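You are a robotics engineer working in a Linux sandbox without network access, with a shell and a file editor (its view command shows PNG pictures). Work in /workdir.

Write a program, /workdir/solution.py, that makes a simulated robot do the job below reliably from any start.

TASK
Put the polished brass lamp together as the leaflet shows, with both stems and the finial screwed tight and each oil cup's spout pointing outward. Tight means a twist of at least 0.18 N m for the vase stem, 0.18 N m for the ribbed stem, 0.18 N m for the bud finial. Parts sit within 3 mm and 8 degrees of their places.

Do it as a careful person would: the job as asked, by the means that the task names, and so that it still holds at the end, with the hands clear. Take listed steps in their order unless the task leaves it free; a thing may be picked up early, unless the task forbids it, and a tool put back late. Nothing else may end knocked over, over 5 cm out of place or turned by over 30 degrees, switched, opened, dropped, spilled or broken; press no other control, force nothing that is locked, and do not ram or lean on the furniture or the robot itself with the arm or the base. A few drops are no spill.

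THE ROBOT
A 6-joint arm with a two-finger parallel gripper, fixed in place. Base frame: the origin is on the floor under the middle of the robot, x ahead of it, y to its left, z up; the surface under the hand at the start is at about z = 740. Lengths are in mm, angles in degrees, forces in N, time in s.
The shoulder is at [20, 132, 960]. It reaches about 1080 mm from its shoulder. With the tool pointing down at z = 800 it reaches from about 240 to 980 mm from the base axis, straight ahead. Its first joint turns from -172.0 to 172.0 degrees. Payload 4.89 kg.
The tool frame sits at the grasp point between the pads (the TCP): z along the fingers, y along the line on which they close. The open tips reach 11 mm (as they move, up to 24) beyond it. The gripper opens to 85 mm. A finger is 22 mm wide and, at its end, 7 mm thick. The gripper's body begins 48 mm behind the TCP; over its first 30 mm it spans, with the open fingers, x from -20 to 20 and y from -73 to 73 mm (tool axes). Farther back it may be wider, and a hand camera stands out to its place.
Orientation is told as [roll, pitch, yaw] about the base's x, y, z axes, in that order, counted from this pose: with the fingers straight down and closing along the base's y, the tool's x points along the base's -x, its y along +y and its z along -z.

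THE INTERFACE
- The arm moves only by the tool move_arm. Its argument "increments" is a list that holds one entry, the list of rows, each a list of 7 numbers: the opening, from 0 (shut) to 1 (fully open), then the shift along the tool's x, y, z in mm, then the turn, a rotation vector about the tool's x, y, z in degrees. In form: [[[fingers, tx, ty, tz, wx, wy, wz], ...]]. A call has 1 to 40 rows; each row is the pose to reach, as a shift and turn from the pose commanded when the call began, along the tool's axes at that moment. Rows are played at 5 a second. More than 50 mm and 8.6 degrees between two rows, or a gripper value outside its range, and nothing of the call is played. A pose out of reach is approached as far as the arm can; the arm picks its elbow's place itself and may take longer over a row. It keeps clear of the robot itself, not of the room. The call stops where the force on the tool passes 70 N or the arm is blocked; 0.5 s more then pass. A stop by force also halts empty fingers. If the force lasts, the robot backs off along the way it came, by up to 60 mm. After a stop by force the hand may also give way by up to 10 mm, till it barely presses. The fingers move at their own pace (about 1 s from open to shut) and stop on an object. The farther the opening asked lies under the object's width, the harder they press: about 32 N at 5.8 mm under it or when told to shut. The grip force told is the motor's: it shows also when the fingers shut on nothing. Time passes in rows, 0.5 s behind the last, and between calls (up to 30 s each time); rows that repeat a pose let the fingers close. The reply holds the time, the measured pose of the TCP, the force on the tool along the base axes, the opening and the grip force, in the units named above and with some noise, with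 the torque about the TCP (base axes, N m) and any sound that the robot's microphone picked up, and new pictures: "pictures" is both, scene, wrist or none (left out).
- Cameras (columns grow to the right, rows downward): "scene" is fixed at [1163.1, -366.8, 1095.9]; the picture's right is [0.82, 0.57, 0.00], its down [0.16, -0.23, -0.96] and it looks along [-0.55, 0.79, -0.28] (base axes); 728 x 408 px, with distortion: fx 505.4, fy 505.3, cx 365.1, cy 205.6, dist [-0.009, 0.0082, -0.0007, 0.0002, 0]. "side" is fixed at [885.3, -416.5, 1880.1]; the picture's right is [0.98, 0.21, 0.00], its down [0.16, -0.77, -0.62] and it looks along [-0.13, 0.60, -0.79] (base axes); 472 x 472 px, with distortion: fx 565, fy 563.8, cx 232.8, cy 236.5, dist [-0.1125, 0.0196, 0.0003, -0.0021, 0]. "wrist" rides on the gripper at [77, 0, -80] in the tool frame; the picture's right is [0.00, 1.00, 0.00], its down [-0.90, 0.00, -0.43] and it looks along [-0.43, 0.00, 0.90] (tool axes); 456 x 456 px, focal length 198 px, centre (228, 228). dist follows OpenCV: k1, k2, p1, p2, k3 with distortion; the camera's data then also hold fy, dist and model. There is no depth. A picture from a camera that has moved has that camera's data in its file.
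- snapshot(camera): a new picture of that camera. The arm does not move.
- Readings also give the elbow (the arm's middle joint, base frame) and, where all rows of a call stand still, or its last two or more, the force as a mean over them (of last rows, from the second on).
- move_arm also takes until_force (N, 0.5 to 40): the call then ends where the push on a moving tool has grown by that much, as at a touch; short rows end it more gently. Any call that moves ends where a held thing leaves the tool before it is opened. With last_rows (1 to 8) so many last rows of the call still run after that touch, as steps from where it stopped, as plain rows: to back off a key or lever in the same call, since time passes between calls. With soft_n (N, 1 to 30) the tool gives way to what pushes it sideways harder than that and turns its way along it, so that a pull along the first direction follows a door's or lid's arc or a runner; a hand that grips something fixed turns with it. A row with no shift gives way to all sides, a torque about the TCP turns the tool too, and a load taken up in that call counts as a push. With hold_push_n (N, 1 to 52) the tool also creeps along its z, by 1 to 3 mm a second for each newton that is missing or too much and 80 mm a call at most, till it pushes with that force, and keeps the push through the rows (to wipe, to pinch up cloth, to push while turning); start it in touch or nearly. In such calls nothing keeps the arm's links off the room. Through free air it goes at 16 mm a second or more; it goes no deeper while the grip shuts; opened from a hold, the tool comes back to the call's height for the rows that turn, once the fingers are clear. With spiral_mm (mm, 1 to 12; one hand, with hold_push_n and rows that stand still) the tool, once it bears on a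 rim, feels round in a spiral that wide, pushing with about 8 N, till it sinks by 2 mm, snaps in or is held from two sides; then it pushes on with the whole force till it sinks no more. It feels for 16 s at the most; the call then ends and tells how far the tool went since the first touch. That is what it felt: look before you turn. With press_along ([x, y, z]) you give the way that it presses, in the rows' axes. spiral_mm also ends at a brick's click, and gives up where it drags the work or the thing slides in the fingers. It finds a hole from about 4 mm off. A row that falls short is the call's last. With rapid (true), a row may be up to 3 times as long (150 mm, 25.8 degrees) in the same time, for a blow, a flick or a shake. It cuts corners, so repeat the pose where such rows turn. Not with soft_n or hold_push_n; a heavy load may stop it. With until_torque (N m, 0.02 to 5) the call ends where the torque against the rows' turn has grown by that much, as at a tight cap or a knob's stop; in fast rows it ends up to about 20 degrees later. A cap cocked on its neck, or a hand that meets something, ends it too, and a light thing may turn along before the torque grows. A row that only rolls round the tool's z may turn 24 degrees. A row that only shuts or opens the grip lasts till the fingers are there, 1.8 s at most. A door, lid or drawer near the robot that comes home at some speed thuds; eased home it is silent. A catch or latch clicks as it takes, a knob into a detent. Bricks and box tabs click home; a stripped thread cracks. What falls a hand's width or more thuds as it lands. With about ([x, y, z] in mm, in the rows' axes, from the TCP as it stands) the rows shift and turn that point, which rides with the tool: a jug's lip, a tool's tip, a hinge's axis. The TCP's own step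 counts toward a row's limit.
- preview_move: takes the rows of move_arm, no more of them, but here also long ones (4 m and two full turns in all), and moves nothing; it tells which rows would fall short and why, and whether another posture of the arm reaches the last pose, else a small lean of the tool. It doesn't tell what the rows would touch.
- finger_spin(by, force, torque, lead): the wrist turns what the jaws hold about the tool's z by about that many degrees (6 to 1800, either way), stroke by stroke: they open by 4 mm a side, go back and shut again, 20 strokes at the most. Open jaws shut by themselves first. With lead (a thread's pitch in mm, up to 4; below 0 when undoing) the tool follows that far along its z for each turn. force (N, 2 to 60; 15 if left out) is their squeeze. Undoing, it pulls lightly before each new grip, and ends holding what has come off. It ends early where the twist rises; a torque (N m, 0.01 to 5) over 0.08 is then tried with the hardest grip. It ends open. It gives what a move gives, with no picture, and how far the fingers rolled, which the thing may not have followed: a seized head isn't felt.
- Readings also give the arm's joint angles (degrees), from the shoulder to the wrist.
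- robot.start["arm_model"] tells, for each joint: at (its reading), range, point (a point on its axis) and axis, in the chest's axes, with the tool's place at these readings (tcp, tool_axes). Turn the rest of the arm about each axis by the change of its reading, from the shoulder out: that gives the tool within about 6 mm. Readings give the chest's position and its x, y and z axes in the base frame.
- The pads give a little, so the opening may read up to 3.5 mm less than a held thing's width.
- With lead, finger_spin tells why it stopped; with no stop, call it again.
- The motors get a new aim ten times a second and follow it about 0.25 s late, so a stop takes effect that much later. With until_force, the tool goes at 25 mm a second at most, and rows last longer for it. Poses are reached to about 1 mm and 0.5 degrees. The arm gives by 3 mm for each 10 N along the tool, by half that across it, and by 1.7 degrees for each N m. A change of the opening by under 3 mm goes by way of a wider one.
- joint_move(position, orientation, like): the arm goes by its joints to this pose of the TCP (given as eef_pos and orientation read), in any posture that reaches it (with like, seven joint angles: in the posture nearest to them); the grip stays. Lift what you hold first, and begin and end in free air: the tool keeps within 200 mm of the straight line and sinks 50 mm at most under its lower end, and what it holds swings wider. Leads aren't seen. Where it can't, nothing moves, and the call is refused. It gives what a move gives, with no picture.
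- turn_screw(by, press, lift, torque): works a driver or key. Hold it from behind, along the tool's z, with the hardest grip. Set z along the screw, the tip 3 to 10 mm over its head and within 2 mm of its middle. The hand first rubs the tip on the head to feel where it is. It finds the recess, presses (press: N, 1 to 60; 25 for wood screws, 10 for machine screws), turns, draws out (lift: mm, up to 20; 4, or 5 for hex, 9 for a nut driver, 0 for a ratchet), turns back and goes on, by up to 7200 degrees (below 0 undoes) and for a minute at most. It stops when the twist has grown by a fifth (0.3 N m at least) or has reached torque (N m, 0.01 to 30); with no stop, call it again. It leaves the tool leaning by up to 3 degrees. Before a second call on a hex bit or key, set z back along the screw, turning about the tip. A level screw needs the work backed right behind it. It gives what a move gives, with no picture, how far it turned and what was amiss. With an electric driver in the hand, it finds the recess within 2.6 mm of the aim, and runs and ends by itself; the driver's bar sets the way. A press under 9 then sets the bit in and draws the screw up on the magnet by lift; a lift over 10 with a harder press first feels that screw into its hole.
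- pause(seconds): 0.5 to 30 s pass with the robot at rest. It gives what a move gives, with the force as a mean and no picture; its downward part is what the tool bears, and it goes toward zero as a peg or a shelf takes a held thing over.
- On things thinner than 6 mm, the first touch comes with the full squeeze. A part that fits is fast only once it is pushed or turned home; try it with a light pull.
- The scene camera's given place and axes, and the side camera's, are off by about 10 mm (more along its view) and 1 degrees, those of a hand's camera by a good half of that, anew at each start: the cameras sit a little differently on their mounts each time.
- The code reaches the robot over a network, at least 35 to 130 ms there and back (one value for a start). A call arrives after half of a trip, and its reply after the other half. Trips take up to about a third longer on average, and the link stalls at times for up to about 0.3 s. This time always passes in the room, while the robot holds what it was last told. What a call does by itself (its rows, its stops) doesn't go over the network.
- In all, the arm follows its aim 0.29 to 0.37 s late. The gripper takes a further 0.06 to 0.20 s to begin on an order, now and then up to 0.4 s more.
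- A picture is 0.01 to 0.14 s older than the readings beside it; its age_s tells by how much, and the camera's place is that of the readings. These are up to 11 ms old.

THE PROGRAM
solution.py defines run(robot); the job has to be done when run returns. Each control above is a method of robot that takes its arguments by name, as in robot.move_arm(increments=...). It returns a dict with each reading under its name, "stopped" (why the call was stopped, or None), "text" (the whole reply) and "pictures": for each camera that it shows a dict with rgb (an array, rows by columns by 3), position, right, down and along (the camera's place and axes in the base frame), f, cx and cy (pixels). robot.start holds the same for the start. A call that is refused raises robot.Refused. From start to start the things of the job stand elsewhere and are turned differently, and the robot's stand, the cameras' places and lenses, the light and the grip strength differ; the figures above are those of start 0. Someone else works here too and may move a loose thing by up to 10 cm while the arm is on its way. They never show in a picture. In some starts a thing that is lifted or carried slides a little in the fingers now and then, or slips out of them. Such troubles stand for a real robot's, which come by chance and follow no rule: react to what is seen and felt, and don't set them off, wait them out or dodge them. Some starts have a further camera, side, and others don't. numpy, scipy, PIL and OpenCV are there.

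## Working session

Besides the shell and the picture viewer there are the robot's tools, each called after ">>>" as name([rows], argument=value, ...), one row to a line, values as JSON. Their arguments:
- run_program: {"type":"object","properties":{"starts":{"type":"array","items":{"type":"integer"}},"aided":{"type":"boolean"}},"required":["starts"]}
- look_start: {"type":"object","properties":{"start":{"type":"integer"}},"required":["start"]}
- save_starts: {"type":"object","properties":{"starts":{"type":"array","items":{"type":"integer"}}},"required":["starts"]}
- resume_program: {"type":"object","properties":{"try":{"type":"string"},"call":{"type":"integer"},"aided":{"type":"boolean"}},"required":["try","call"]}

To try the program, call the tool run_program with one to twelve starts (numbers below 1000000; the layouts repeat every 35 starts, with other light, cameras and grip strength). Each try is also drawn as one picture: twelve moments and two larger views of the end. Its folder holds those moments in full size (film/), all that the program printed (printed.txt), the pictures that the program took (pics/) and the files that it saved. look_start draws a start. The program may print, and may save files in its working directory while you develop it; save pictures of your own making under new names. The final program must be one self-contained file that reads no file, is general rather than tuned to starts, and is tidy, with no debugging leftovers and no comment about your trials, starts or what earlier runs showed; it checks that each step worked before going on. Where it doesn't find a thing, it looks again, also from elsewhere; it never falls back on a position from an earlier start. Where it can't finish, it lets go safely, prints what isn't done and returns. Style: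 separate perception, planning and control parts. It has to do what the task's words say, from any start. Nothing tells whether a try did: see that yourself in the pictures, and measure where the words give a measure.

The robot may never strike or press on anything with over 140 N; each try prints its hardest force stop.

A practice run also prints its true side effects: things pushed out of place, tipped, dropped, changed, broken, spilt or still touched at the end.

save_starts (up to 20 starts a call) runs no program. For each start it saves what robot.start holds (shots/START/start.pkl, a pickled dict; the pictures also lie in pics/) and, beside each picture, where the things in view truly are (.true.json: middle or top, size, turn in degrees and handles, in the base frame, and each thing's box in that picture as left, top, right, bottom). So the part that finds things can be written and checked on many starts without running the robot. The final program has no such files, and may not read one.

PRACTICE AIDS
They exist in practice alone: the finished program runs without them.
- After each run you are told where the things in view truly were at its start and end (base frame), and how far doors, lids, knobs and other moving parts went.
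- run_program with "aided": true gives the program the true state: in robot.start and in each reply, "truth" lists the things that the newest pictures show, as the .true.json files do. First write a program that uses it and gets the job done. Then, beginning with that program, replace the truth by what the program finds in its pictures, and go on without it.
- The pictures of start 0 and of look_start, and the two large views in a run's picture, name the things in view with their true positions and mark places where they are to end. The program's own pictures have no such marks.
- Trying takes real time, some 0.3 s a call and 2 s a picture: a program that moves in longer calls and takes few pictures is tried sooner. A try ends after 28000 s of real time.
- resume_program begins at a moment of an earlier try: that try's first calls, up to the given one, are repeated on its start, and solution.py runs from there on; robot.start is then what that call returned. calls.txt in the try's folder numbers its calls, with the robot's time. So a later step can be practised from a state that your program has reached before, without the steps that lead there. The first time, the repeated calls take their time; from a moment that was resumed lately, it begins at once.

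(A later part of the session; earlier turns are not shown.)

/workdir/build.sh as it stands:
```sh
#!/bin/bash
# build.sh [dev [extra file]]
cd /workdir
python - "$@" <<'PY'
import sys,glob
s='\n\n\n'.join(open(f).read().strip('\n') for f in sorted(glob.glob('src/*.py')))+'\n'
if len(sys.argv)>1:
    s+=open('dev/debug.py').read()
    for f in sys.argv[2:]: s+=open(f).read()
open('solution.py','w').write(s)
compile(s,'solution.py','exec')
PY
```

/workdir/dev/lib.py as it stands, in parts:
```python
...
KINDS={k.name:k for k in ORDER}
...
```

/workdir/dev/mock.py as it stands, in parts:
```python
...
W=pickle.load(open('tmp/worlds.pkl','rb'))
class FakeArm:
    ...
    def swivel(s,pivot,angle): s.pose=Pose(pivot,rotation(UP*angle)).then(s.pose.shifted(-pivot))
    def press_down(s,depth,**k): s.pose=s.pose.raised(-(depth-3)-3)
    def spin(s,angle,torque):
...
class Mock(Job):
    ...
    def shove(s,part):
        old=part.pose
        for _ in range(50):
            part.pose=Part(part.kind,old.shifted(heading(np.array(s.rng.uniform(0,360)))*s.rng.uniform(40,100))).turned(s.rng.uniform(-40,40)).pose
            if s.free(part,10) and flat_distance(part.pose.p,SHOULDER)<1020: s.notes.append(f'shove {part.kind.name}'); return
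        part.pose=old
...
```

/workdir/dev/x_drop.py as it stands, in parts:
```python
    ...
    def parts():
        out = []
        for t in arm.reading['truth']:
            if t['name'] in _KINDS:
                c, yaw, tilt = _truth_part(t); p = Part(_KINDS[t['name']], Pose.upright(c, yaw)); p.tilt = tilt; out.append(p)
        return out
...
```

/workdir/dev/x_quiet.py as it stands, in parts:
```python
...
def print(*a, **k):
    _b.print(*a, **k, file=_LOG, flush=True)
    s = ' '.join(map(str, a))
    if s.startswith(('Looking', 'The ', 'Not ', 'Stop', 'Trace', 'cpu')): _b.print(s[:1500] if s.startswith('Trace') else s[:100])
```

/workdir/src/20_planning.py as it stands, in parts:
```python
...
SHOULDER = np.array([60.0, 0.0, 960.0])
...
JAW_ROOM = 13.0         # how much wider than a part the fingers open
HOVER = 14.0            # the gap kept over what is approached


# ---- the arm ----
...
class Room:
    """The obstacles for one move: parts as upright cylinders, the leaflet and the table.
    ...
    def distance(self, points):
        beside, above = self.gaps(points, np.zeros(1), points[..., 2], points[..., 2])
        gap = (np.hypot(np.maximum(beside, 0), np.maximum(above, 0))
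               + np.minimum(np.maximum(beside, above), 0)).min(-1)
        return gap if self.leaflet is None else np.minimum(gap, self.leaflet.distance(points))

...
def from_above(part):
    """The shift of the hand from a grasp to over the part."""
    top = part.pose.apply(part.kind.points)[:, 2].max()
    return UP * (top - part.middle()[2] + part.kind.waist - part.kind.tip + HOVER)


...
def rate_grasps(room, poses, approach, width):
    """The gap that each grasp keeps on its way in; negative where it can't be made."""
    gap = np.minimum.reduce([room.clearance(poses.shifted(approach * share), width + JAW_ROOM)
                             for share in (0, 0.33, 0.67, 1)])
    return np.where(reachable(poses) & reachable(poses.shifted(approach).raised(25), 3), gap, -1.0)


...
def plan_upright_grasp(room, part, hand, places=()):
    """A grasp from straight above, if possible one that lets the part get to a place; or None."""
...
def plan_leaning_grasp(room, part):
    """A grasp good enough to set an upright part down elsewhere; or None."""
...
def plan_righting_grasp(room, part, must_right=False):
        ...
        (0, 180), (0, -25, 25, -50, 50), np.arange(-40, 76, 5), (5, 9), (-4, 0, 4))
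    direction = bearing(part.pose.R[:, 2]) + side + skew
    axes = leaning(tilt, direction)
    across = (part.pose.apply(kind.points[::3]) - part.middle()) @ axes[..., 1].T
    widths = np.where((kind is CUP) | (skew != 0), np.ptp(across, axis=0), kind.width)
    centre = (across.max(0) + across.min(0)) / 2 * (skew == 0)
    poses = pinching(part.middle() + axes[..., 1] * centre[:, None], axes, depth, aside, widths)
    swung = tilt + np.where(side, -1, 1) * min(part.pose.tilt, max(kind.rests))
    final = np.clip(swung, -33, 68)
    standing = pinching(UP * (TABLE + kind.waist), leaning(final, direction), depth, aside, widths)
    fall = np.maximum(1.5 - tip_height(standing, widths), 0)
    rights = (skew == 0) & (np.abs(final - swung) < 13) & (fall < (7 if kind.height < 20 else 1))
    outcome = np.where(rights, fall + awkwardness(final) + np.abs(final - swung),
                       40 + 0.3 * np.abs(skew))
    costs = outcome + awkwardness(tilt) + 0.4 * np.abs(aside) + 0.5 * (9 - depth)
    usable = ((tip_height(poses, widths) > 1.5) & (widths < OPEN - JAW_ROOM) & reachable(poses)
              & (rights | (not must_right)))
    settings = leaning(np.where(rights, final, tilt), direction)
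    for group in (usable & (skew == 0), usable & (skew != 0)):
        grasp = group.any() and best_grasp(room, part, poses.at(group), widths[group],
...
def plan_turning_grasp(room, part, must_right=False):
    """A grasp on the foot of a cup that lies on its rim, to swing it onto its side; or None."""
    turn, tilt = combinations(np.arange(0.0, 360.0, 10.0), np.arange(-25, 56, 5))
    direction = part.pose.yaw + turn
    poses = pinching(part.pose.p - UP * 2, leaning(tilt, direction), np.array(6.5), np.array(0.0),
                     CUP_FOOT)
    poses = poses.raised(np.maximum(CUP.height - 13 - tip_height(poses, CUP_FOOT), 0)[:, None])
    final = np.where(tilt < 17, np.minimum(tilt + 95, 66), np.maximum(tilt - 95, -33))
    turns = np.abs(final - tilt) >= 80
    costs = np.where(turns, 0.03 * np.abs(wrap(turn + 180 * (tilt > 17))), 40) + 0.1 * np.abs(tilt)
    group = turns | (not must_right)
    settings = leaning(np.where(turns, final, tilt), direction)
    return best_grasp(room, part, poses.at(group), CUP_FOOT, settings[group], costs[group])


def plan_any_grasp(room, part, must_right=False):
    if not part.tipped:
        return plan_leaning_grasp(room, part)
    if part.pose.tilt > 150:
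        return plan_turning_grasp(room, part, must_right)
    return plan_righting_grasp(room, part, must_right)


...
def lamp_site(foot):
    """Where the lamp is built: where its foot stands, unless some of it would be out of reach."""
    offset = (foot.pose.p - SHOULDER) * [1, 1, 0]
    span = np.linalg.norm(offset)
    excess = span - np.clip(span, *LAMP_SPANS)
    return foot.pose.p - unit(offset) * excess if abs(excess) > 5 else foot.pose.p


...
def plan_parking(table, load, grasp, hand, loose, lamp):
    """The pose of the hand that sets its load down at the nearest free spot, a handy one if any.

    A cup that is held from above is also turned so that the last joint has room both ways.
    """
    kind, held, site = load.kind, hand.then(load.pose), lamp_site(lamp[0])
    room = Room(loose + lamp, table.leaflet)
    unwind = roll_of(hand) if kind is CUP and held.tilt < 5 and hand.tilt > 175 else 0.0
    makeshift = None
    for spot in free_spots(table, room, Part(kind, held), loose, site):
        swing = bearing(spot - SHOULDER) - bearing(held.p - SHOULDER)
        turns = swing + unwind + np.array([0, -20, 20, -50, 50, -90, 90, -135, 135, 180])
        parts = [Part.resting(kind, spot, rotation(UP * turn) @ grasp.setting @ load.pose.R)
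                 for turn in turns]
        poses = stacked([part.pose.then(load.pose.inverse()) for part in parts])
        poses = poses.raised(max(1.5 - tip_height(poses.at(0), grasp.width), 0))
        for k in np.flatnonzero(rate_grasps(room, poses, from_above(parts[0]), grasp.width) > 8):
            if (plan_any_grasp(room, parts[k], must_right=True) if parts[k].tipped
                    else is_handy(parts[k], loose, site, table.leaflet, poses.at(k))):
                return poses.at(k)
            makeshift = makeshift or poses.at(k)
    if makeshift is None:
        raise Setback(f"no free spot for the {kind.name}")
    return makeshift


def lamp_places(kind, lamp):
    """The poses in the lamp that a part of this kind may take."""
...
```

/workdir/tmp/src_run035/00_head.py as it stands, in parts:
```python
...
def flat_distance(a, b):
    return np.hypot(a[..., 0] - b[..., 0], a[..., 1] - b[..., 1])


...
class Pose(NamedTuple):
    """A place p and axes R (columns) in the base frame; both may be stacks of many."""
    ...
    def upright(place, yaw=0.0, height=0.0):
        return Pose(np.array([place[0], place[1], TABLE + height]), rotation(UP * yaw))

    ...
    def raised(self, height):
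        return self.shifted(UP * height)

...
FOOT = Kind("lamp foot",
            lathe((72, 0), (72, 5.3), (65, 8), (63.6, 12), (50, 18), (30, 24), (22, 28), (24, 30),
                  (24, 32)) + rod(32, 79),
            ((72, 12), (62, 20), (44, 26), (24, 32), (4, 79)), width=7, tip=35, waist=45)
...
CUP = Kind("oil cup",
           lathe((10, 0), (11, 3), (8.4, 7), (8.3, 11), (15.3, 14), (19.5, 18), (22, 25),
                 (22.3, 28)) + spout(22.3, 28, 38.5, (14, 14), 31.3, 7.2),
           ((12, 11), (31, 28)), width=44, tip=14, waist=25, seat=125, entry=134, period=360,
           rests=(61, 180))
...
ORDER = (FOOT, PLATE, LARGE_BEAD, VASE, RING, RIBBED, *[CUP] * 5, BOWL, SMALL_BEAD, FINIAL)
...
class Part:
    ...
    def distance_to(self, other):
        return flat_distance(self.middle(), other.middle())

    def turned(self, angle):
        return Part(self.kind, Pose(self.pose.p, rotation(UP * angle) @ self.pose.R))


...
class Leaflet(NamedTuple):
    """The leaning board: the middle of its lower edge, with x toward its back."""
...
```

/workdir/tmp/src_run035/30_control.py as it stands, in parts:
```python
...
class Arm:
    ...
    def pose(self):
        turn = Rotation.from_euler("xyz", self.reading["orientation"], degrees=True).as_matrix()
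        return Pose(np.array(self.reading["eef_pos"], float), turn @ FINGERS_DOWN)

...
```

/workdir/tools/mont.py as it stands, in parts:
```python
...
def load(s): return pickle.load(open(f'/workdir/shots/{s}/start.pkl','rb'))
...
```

```bash
cd /workdir && (OMP_NUM_THREADS=1 timeout 560 python dev/mock.py 0 35 > tmp/m_a.txt 2>&1 & OMP_NUM_THREADS=1 timeout 560 python dev/mock.py 35 70 > tmp/m_b.txt 2>&1; wait); cat tmp/m_a.txt tmp/m_b.txt | cut -c1-260
```

```text
0 0 FAIL picks 23 26s {'the bud finial did not come to its seat': 4} ['shove vase stem', 'shove oil cup', 'drop bud finial 119 889', 'drop bud finial 0 879'] (13, array([693., 515., 740.]))
0 1 FAIL picks 27 35s {'the bud finial did not come to its seat': 6} ['shove lamp foot', 'shove vase stem', 'shove bud finial', 'drop oil cup 61 835', 'drop oil cup 180 699', 'drop small bead 90 726'] (13, array([596.24, 507.8 , 740.  ]))
1 2 FAIL picks 23 26s {'the bud finial did not come to its seat': 5} ['shove vase stem', 'shove five-armed ring', 'drop oil cup 61 706', 'drop bud finial 119 847'] (13, array([572., 558., 740.]))
1 3 FAIL picks 23 23s {'the bud finial did not come to its seat': 6} ['shove lamp foot', 'shove lamp foot', 'shove drip plate', 'drop oil cup 61 805', 'drop small bead 0 732'] (13, array([467.79, 609.34, 740.  ]))
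2 4 FAIL picks 21 23s {'the bud finial did not come to its seat': 6} ['shove small bead', 'shove bud finial'] (13, array([716.64, 507.66, 740.  ]))
2 5 FAIL picks 25 31s {'the bud finial did not come to its seat': 6} ['shove lamp foot', 'shove oil cup', 'shove oil cup', 'drop vase stem 93 677', 'drop ribbed stem 0 879'] (13, array([693.72, 536.01, 740.  ]))
3 6 FAIL picks 5 15s {'no free spot for the vase stem': 5} ['shove oil cup', 'shove oil cup', 'drop vase stem 93 675'] (3, array([643., 512., 740.]))
3 7 FAIL picks 25 27s {'the bud finial did not come to its seat': 5} ['shove lamp foot', 'shove vase stem', 'shove five-armed ring', 'drop oil cup 180 763', 'drop bud finial 0 764'] (13, array([576.69, 445.61, 740.  ]))
4 8 FAIL picks 23 32s {'no free spot for the bud finial': 5} ['shove small bead', 'shove oil cup', 'drop oil cup 180 833', 'drop ribbed stem 0 753', 'drop oil cup 180 870', 'drop bud finial 72 822'] (13, array([655., 385., 740.]))
4 9 FAIL picks 15 25s {'no free spot for the small bead': 5} ['shove lamp foot', 'shove lipped bowl', 'shove lamp foot', 'drop small bead 90 670'] (12, array([587.91, 354.85, 740.  ]))
5 10 FAIL picks 22 26s {'the bud finial did not come to its seat': 6} ['shove small bead', 'shove bud finial'] (13, array([702.95, 524.9 , 740.  ]))
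5 11 FAIL picks 28 33s {'the bud finial did not come to its seat': 4} ['shove lamp foot', 'shove oil cup', 'shove lipped bowl', 'drop oil cup 61 519', 'drop small bead 0 646', 'drop bud finial 0 750', 'drop bud finial 72 723'] (13, array([674.21, 494.93, 740. 
6 12 FAIL picks 26 41s {'the bud finial did not come to its seat': 6} ['shove oil cup', 'shove five-armed ring', 'drop oil cup 61 641', 'drop oil cup 0 840'] (13, array([561., 553., 740.]))
6 13 FAIL picks 21 37s {'no free spot for the small bead': 4} ['shove lamp foot', 'shove oil cup', 'shove oil cup', 'drop drip plate 0 601', 'drop drip plate 0 675', 'drop small bead 0 674', 'drop small bead 90 685'] (12, array([557.79, 597.52, 740.  ]))
7 14 FAIL picks 25 30s {'the bud finial did not come to its seat': 5} ['shove large bead', 'shove vase stem', 'drop vase stem 93 489', 'drop oil cup 180 667', 'drop bud finial 0 625'] (13, array([ 582., -281.,  740.]))
7 15 FAIL picks 30 40s {'the bud finial did not come to its seat': 5} ['shove lamp foot', 'shove bud finial', 'shove small bead', 'drop oil cup 180 752', 'drop oil cup 180 729', 'drop oil cup 0 515', 'drop bud finial 0 680'] (13, array([ 653.37, -260.34,  740.
8 16 FAIL picks 24 30s {'the bud finial did not come to its seat': 5} ['shove oil cup', 'shove oil cup', 'drop small bead 90 723', 'drop bud finial 119 633'] (13, array([635., 455., 740.]))
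8 17 FAIL picks 21 31s {'the bud finial did not come to its seat': 5} ['shove lamp foot', 'shove small bead', 'shove oil cup', 'drop bud finial 0 742'] (13, array([662.93, 413.94, 740.  ]))
17 35 FAIL picks 26 37s {'the bud finial did not come to its seat': 6} ['shove lamp foot', 'shove five-armed ring', 'shove bud finial', 'drop drip plate 0 627', 'drop oil cup 180 714'] (13, array([342.56, 489.46, 740.  ]))
18 36 FAIL picks 23 26s {'the bud finial did not come to its seat': 6} ['shove oil cup', 'shove large bead', 'drop oil cup 180 649'] (13, array([734., -83., 740.]))
18 37 FAIL picks 27 33s {'the bud finial did not come to its seat': 6} ['shove lamp foot', 'shove oil cup', 'shove drip plate', 'drop large bead 0 739', 'drop large bead 0 735', 'drop ribbed stem 90 658', 'drop oil cup 61 798'] (13, array([777.54, -88.33, 740.
19 38 FAIL picks 22 24s {'the bud finial did not come to its seat': 6} ['shove five-armed ring', 'shove oil cup', 'drop vase stem 93 556'] (13, array([423.29, 256.99, 740.  ]))
19 39 FAIL picks 20 19s {'the bud finial did not come to its seat': 4} ['shove lamp foot', 'shove oil cup', 'shove oil cup', 'drop bud finial 119 436', 'drop bud finial 97 461'] (13, array([392.8 , 295.41, 740.  ]))
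20 40 FAIL picks 20 30s {'the bud finial did not come to its seat': 1, 'no free spot for the bud finial': 4} ['shove oil cup', 'shove small bead', 'drop oil cup 180 954', 'drop bud finial 72 602'] (13, array([551., -19., 740.]))
20 41 FAIL picks 21 24s {'the bud finial did not come to its seat': 6} ['shove lamp foot', 'shove five-armed ring', 'shove vase stem'] (13, array([633.53, -43.45, 740.  ]))
21 42 FAIL picks 22 28s {'the bud finial did not come to its seat': 6} ['shove drip plate', 'shove small bead'] (13, array([589., 593., 740.]))
21 43 FAIL picks 23 26s {'the bud finial did not come to its seat': 6} ['shove lamp foot', 'shove five-armed ring', 'shove vase stem', 'drop vase stem 93 751'] (13, array([564.45, 558.16, 740.  ]))
22 44 FAIL picks 20 21s {'the bud finial did not come to its seat': 6} ['shove lipped bowl', 'shove drip plate'] (13, array([653.76, 579.95, 740.  ]))
22 45 FAIL picks 24 22s {'the bud finial did not come to its seat': 6} ['shove lamp foot', 'shove lipped bowl', 'shove vase stem', 'drop oil cup 0 785', 'drop oil cup 0 517', 'drop oil cup 61 443'] (13, array([597.73, 556.2 , 740.  ]))
23 46 FAIL picks 20 19s {'the bud finial did not come to its seat': 6} ['shove oil cup', 'shove ribbed stem', 'drop large bead 0 544'] (13, array([709., 137., 740.]))
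23 47 FAIL picks 24 23s {'the bud finial did not come to its seat': 5} ['shove lamp foot', 'shove vase stem', 'shove large bead', 'drop ribbed stem 90 741', 'drop oil cup 61 864', 'drop bud finial 119 712'] (13, array([786.92, 196.45, 740.  ]))
24 48 FAIL picks 23 26s {'the bud finial did not come to its seat': 5} ['shove drip plate', 'shove oil cup', 'drop large bead 0 707', 'drop oil cup 61 554', 'drop bud finial 97 736'] (13, array([563., 469., 740.]))
24 49 FAIL picks 22 34s {'the bud finial did not come to its seat': 6} ['shove lamp foot', 'shove oil cup', 'shove small bead', 'drop large bead 90 661'] (13, array([506.44, 413.35, 740.  ]))
25 50 FAIL picks 24 43s {'the bud finial did not come to its seat': 3, 'no free spot for the bud finial': 2} ['shove small bead', 'shove vase stem', 'drop oil cup 0 696', 'drop bud finial 72 569'] (13, array([501., 488., 740.]))
25 51 FAIL picks 29 42s {'the bud finial did not come to its seat': 6} ['shove lamp foot', 'shove oil cup', 'shove vase stem', 'drop vase stem 93 695', 'drop ribbed stem 90 623', 'drop oil cup 0 818', 'drop lipped bowl 0 815'] (13, array([515.92, 573.89, 740. 
26 52 FAIL picks 22 29s {'the bud finial did not come to its seat': 6} ['shove bud finial', 'shove oil cup', 'drop drip plate 0 672'] (13, array([651., 481., 740.]))
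26 53 FAIL picks 27 35s {'the bud finial did not come to its seat': 5} ['shove lamp foot', 'shove small bead', 'shove vase stem', 'drop vase stem 0 610', 'drop oil cup 61 480', 'drop oil cup 61 588', 'drop bud finial 119 663'] (13, array([693.26, 462.11, 740. 
```

```bash
cd /workdir && python - <<'E'
p='src/20_planning.py'; s=open(p).read()
def rep(a,b):
    global s
    assert s.count(a)==1,(s.count(a),a); s=s.replace(a,b)
rep("""HOVER = 14.0            # the gap kept over what is approached
""","""HOVER = 14.0            # the gap kept over what is approached
LEANS = -33.0, 65.0     # how far the hand can lean each way, close over the table
""")
rep("final = np.clip(swung, -33, 68)","final = np.clip(swung, *LEANS)")
rep("(np.abs(final - swung) < 13)","(np.abs(final - swung) < 15)")
rep("final = np.where(tilt < 17, np.minimum(tilt + 95, 66), np.maximum(tilt - 95, -33))","final = np.clip(np.where(tilt < 17, tilt + 95, tilt - 95), *LEANS)")
rep("""    makeshift = None
""","""    needed, makeshift = np.clip(grasp.gap - 1, 2.5, 8), None
""")
rep("""        for k in np.flatnonzero(rate_grasps(room, poses, from_above(parts[0]), grasp.width) > 8):
""","""        gaps = rate_grasps(room, poses, from_above(parts[0]), grasp.width)
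        for k in np.flatnonzero(gaps > needed):
""")
open(p,'w').write(s)
p='dev/mock.py'; s=open(p).read()
rep("s.pose=s.pose.raised(-(depth-3)-3)","s.pose=s.pose.raised(-(depth-3)-3-1.5)")
open(p,'w').write(s)
E
(OMP_NUM_THREADS=1 timeout 570 python dev/mock.py 0 35 > tmp/m_a.txt 2>&1 & OMP_NUM_THREADS=1 timeout 570 python dev/mock.py 35 70 > tmp/m_b.txt 2>&1; wait); cat tmp/m_a.txt tmp/m_b.txt | cut -c1-260
```

```text
0 0 ok picks 16 40s {} [] 
0 1 ok picks 22 54s {} [] 
1 2 ok picks 17 35s {} [] 
1 3 ok picks 18 30s {} [] 
2 4 ok picks 16 23s {} [] 
2 5 ok picks 20 25s {} [] 
3 6 ok picks 19 19s {} [] 
3 7 ok picks 19 22s {} [] 
4 8 ok picks 24 25s {} [] 
4 9 ok picks 19 20s {} [] 
5 10 ok picks 17 23s {} [] 
5 11 ok picks 22 32s {} [] 
6 12 ok picks 21 42s {} [] 
6 13 ok picks 23 34s {} [] 
7 14 ok picks 20 24s {} [] 
7 15 ok picks 24 38s {} [] 
8 16 ok picks 17 27s {} [] 
8 17 ok picks 16 24s {} [] 
17 35 ok picks 21 48s {} [] 
18 36 ok picks 18 33s {} [] 
18 37 ok picks 22 42s {} [] 
19 38 ok picks 17 33s {} [] 
19 39 ok picks 14 19s {} [] 
20 40 ok picks 17 17s {} [] 
20 41 ok picks 16 18s {} [] 
21 42 ok picks 17 22s {} [] 
21 43 ok picks 18 22s {} [] 
22 44 ok picks 15 16s {} [] 
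22 45 ok picks 19 18s {} [] 
23 46 ok picks 15 12s {} [] 
23 47 ok picks 19 16s {} [] 
24 48 ok picks 18 21s {} [] 
24 49 ok picks 17 21s {} [] 
25 50 ok picks 19 32s {} [] 
25 51 ok picks 24 38s {} [] 
26 52 ok picks 17 23s {} [] 
26 53 ok picks 21 30s {} [] 
27 54 ok picks 19 29s {} [] 
27 55 ok picks 19 25s {} [] 
28 56 ok picks 13 13s {} [] 
```

```bash
cd /workdir && (OMP_NUM_THREADS=1 nohup python dev/mock.py 70 170 > tmp/m_c.txt 2>&1 &) ; cat > tmp/mc_foot.py <<'E'
exec(open('/workdir/dev/mock.py').read().split("if __name__")[0])
# the foot (or a neighbour) is shoved; is each awkward part still to be had?
rng=np.random.default_rng(int(sys.argv[1])); n=bad=0; t0=time.time()
while time.time()-t0<500:
    L=int(rng.choice(sorted(W))); job=Mock(W[L],rng); job.surveyed=True
    foot=[p for p in job.loose if p.kind is FOOT][0]
    near=min((p for p in job.loose if p is not foot),key=lambda p:p.distance_to(foot)+rng.uniform(0,60))
    job.shove(foot if rng.random()<.6 else near)
    job.loose.remove(foot); job.lamp.append(foot); n+=1
    for p in job.loose:
        if p.distance_to(foot)<260 and not plan_any_grasp(Room([foot],job.table.leaflet),p):
            bad+=1; print(L,p.kind.name,p.pose.p[:2],'foot',foot.pose.p[:2],'d',round(p.distance_to(foot)),'spans',round(flat_distance(p.pose.p,SHOULDER)),round(flat_distance(foot.pose.p,SHOULDER)),'leaflet',job.table.leaflet.distance(p.pose.p).round(),'alone',bool(plan_any_grasp(Room([],job.table.leaflet),p)),
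               'foot at site',bool(plan_any_grasp(Room([Part(FOOT,Pose.upright(lamp_site(foot)))],job.table.leaflet),p)),flush=True)
print(n,bad)
E
OMP_NUM_THREADS=1 python tmp/mc_foot.py 0
```

```text
669 0
```

```bash
cd /workdir && cut -c1-220 tmp/m_c.txt | grep -v "{} \[\]"; wc -l tmp/m_c.txt; ./build.sh; awk 'length>100' solution.py; grep -n -i "truth\|debug\|pickle" solution.py; diff tmp/solution_035.py solution.py
```

```text
25 tmp/m_c.txt
711a712
> LEANS = -33.0, 65.0     # how far the hand can lean each way, close over the table
780c781,782
<     body += [(84, 0, -94, 25), (50, 0, -115, 22)]
---
>     body += [(84, 0, -94, 25), (50, 0, -115, 22)]                       # the camera
>     body += [(-43, y, z, 16) for y in (-9, 9) for z in (-91, -109)]     # the box across from it
795a798
>     misses are the poses of the hand in grasps that have failed.
798c801
<     def __init__(self, parts, leaflet, unknown=0.0):
---
>     def __init__(self, parts, leaflet, unknown=0.0, misses=()):
802c805
<         self.leaflet = leaflet
---
>         self.leaflet, self.misses = leaflet, misses
837a841,846
>     def failures(self, poses):
>         """How often a grasp within 25 mm and 20 degrees of each of these has failed."""
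>         alike = 1 + 2 * np.cos(np.radians(20))
>         return sum((flat_distance(poses.p, miss.p) < 25) & ((poses.R * miss.R).sum((1, 2)) > alike)
>                    for miss in self.misses)
> 
1064a1074
>     scores -= 15 * room.failures(poses)
1125,1126c1135,1136
<     swung = tilt + np.where(side, -part.pose.tilt, part.pose.tilt)
<     final = np.clip(swung, -33, 68)
---
>     swung = tilt + np.where(side, -1, 1) * min(part.pose.tilt, max(kind.rests))
>     final = np.clip(swung, *LEANS)
1129c1139
<     rights = (skew == 0) & (np.abs(final - swung) < 13) & (fall < (7 if kind.height < 20 else 1))
---
>     rights = (skew == 0) & (np.abs(final - swung) < 15) & (fall < (7 if kind.height < 20 else 1))
1151c1161
<     final = np.where(tilt < 17, np.minimum(tilt + 95, 66), np.maximum(tilt - 95, -33))
---
>     final = np.clip(np.where(tilt < 17, tilt + 95, tilt - 95), *LEANS)
1212c1222
<     """The pose of the hand that sets its load down at the nearest free and handy spot.
---
>     """The pose of the hand that sets its load down at the nearest free spot, a handy one if any.
1218a1229
>     needed, makeshift = np.clip(grasp.gap - 1, 2.5, 8), None
1226c1237,1238
<         for k in np.flatnonzero(rate_grasps(room, poses, from_above(parts[0]), grasp.width) > 8):
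---
>         gaps = rate_grasps(room, poses, from_above(parts[0]), grasp.width)
>         for k in np.flatnonzero(gaps > needed):
1230c1242,1245
<     raise Setback(f"no free spot for the {kind.name}")
---
>             makeshift = makeshift or poses.at(k)
>     if makeshift is None:
>         raise Setback(f"no free spot for the {kind.name}")
>     return makeshift
1422a1438
>         self.misses = []    # the poses of the hand in grasps that have failed
1442c1458,1459
<         return Room(self.others(part), self.table.leaflet, 0.0 if self.surveyed else RIBBED.height)
---
>         unknown = 0.0 if self.surveyed else RIBBED.height
>         return Room(self.others(part), self.table.leaflet, unknown, self.misses)
1637a1655
>             self.misses.append(grasp.pose)
1644a1663
>             self.misses.append(grasp.pose)
```

```bash
cd /workdir && cat > tmp/t_late.py <<'E'
exec(open('/workdir/dev/lib.py').read())
W=pickle.load(open('tmp/worlds.pkl','rb'))
import collections
cnt=collections.Counter()
for L in sorted(W):
    w=W[L]; leaf=Leaflet(Pose(*w['leaflet']))
    foot=[Part(KINDS[n],Pose(*p)) for n,p in w['parts'] if n=='lamp foot'][0]
    foot=Part(FOOT,Pose.upright(lamp_site(foot))); lamp=[foot]
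    for k in ORDER[1:]:
        lamp.append(Part(k,lamp_places(k,lamp)[0]))
    for cup in [p for p in lamp if p.kind is CUP]:
        room=Room([p for p in lamp if p is not cup],leaf); st=cup.turned(9)
        g=plan_upright_grasp(room,st,Pose(*w['hand']))
        how='up'
        if not g: g=plan_leaning_grasp(room,st); how='lean'
        cnt[(how,round(180-float(g.pose.tilt)),round(g.gap/3)*3) if g else 'none']+=1
for k,v in sorted(cnt.items(),key=str): print(k,v)
E
OMP_NUM_THREADS=1 python tmp/t_late.py
```

```text
none 12
('lean', 20, 3) 7
('lean', 20, 6) 1
('lean', 28, 6) 4
('lean', 28, 9) 123
('lean', 44, 6) 2
('lean', 44, 9) 1
('lean', 49, 3) 2
('lean', 49, 6) 3
```

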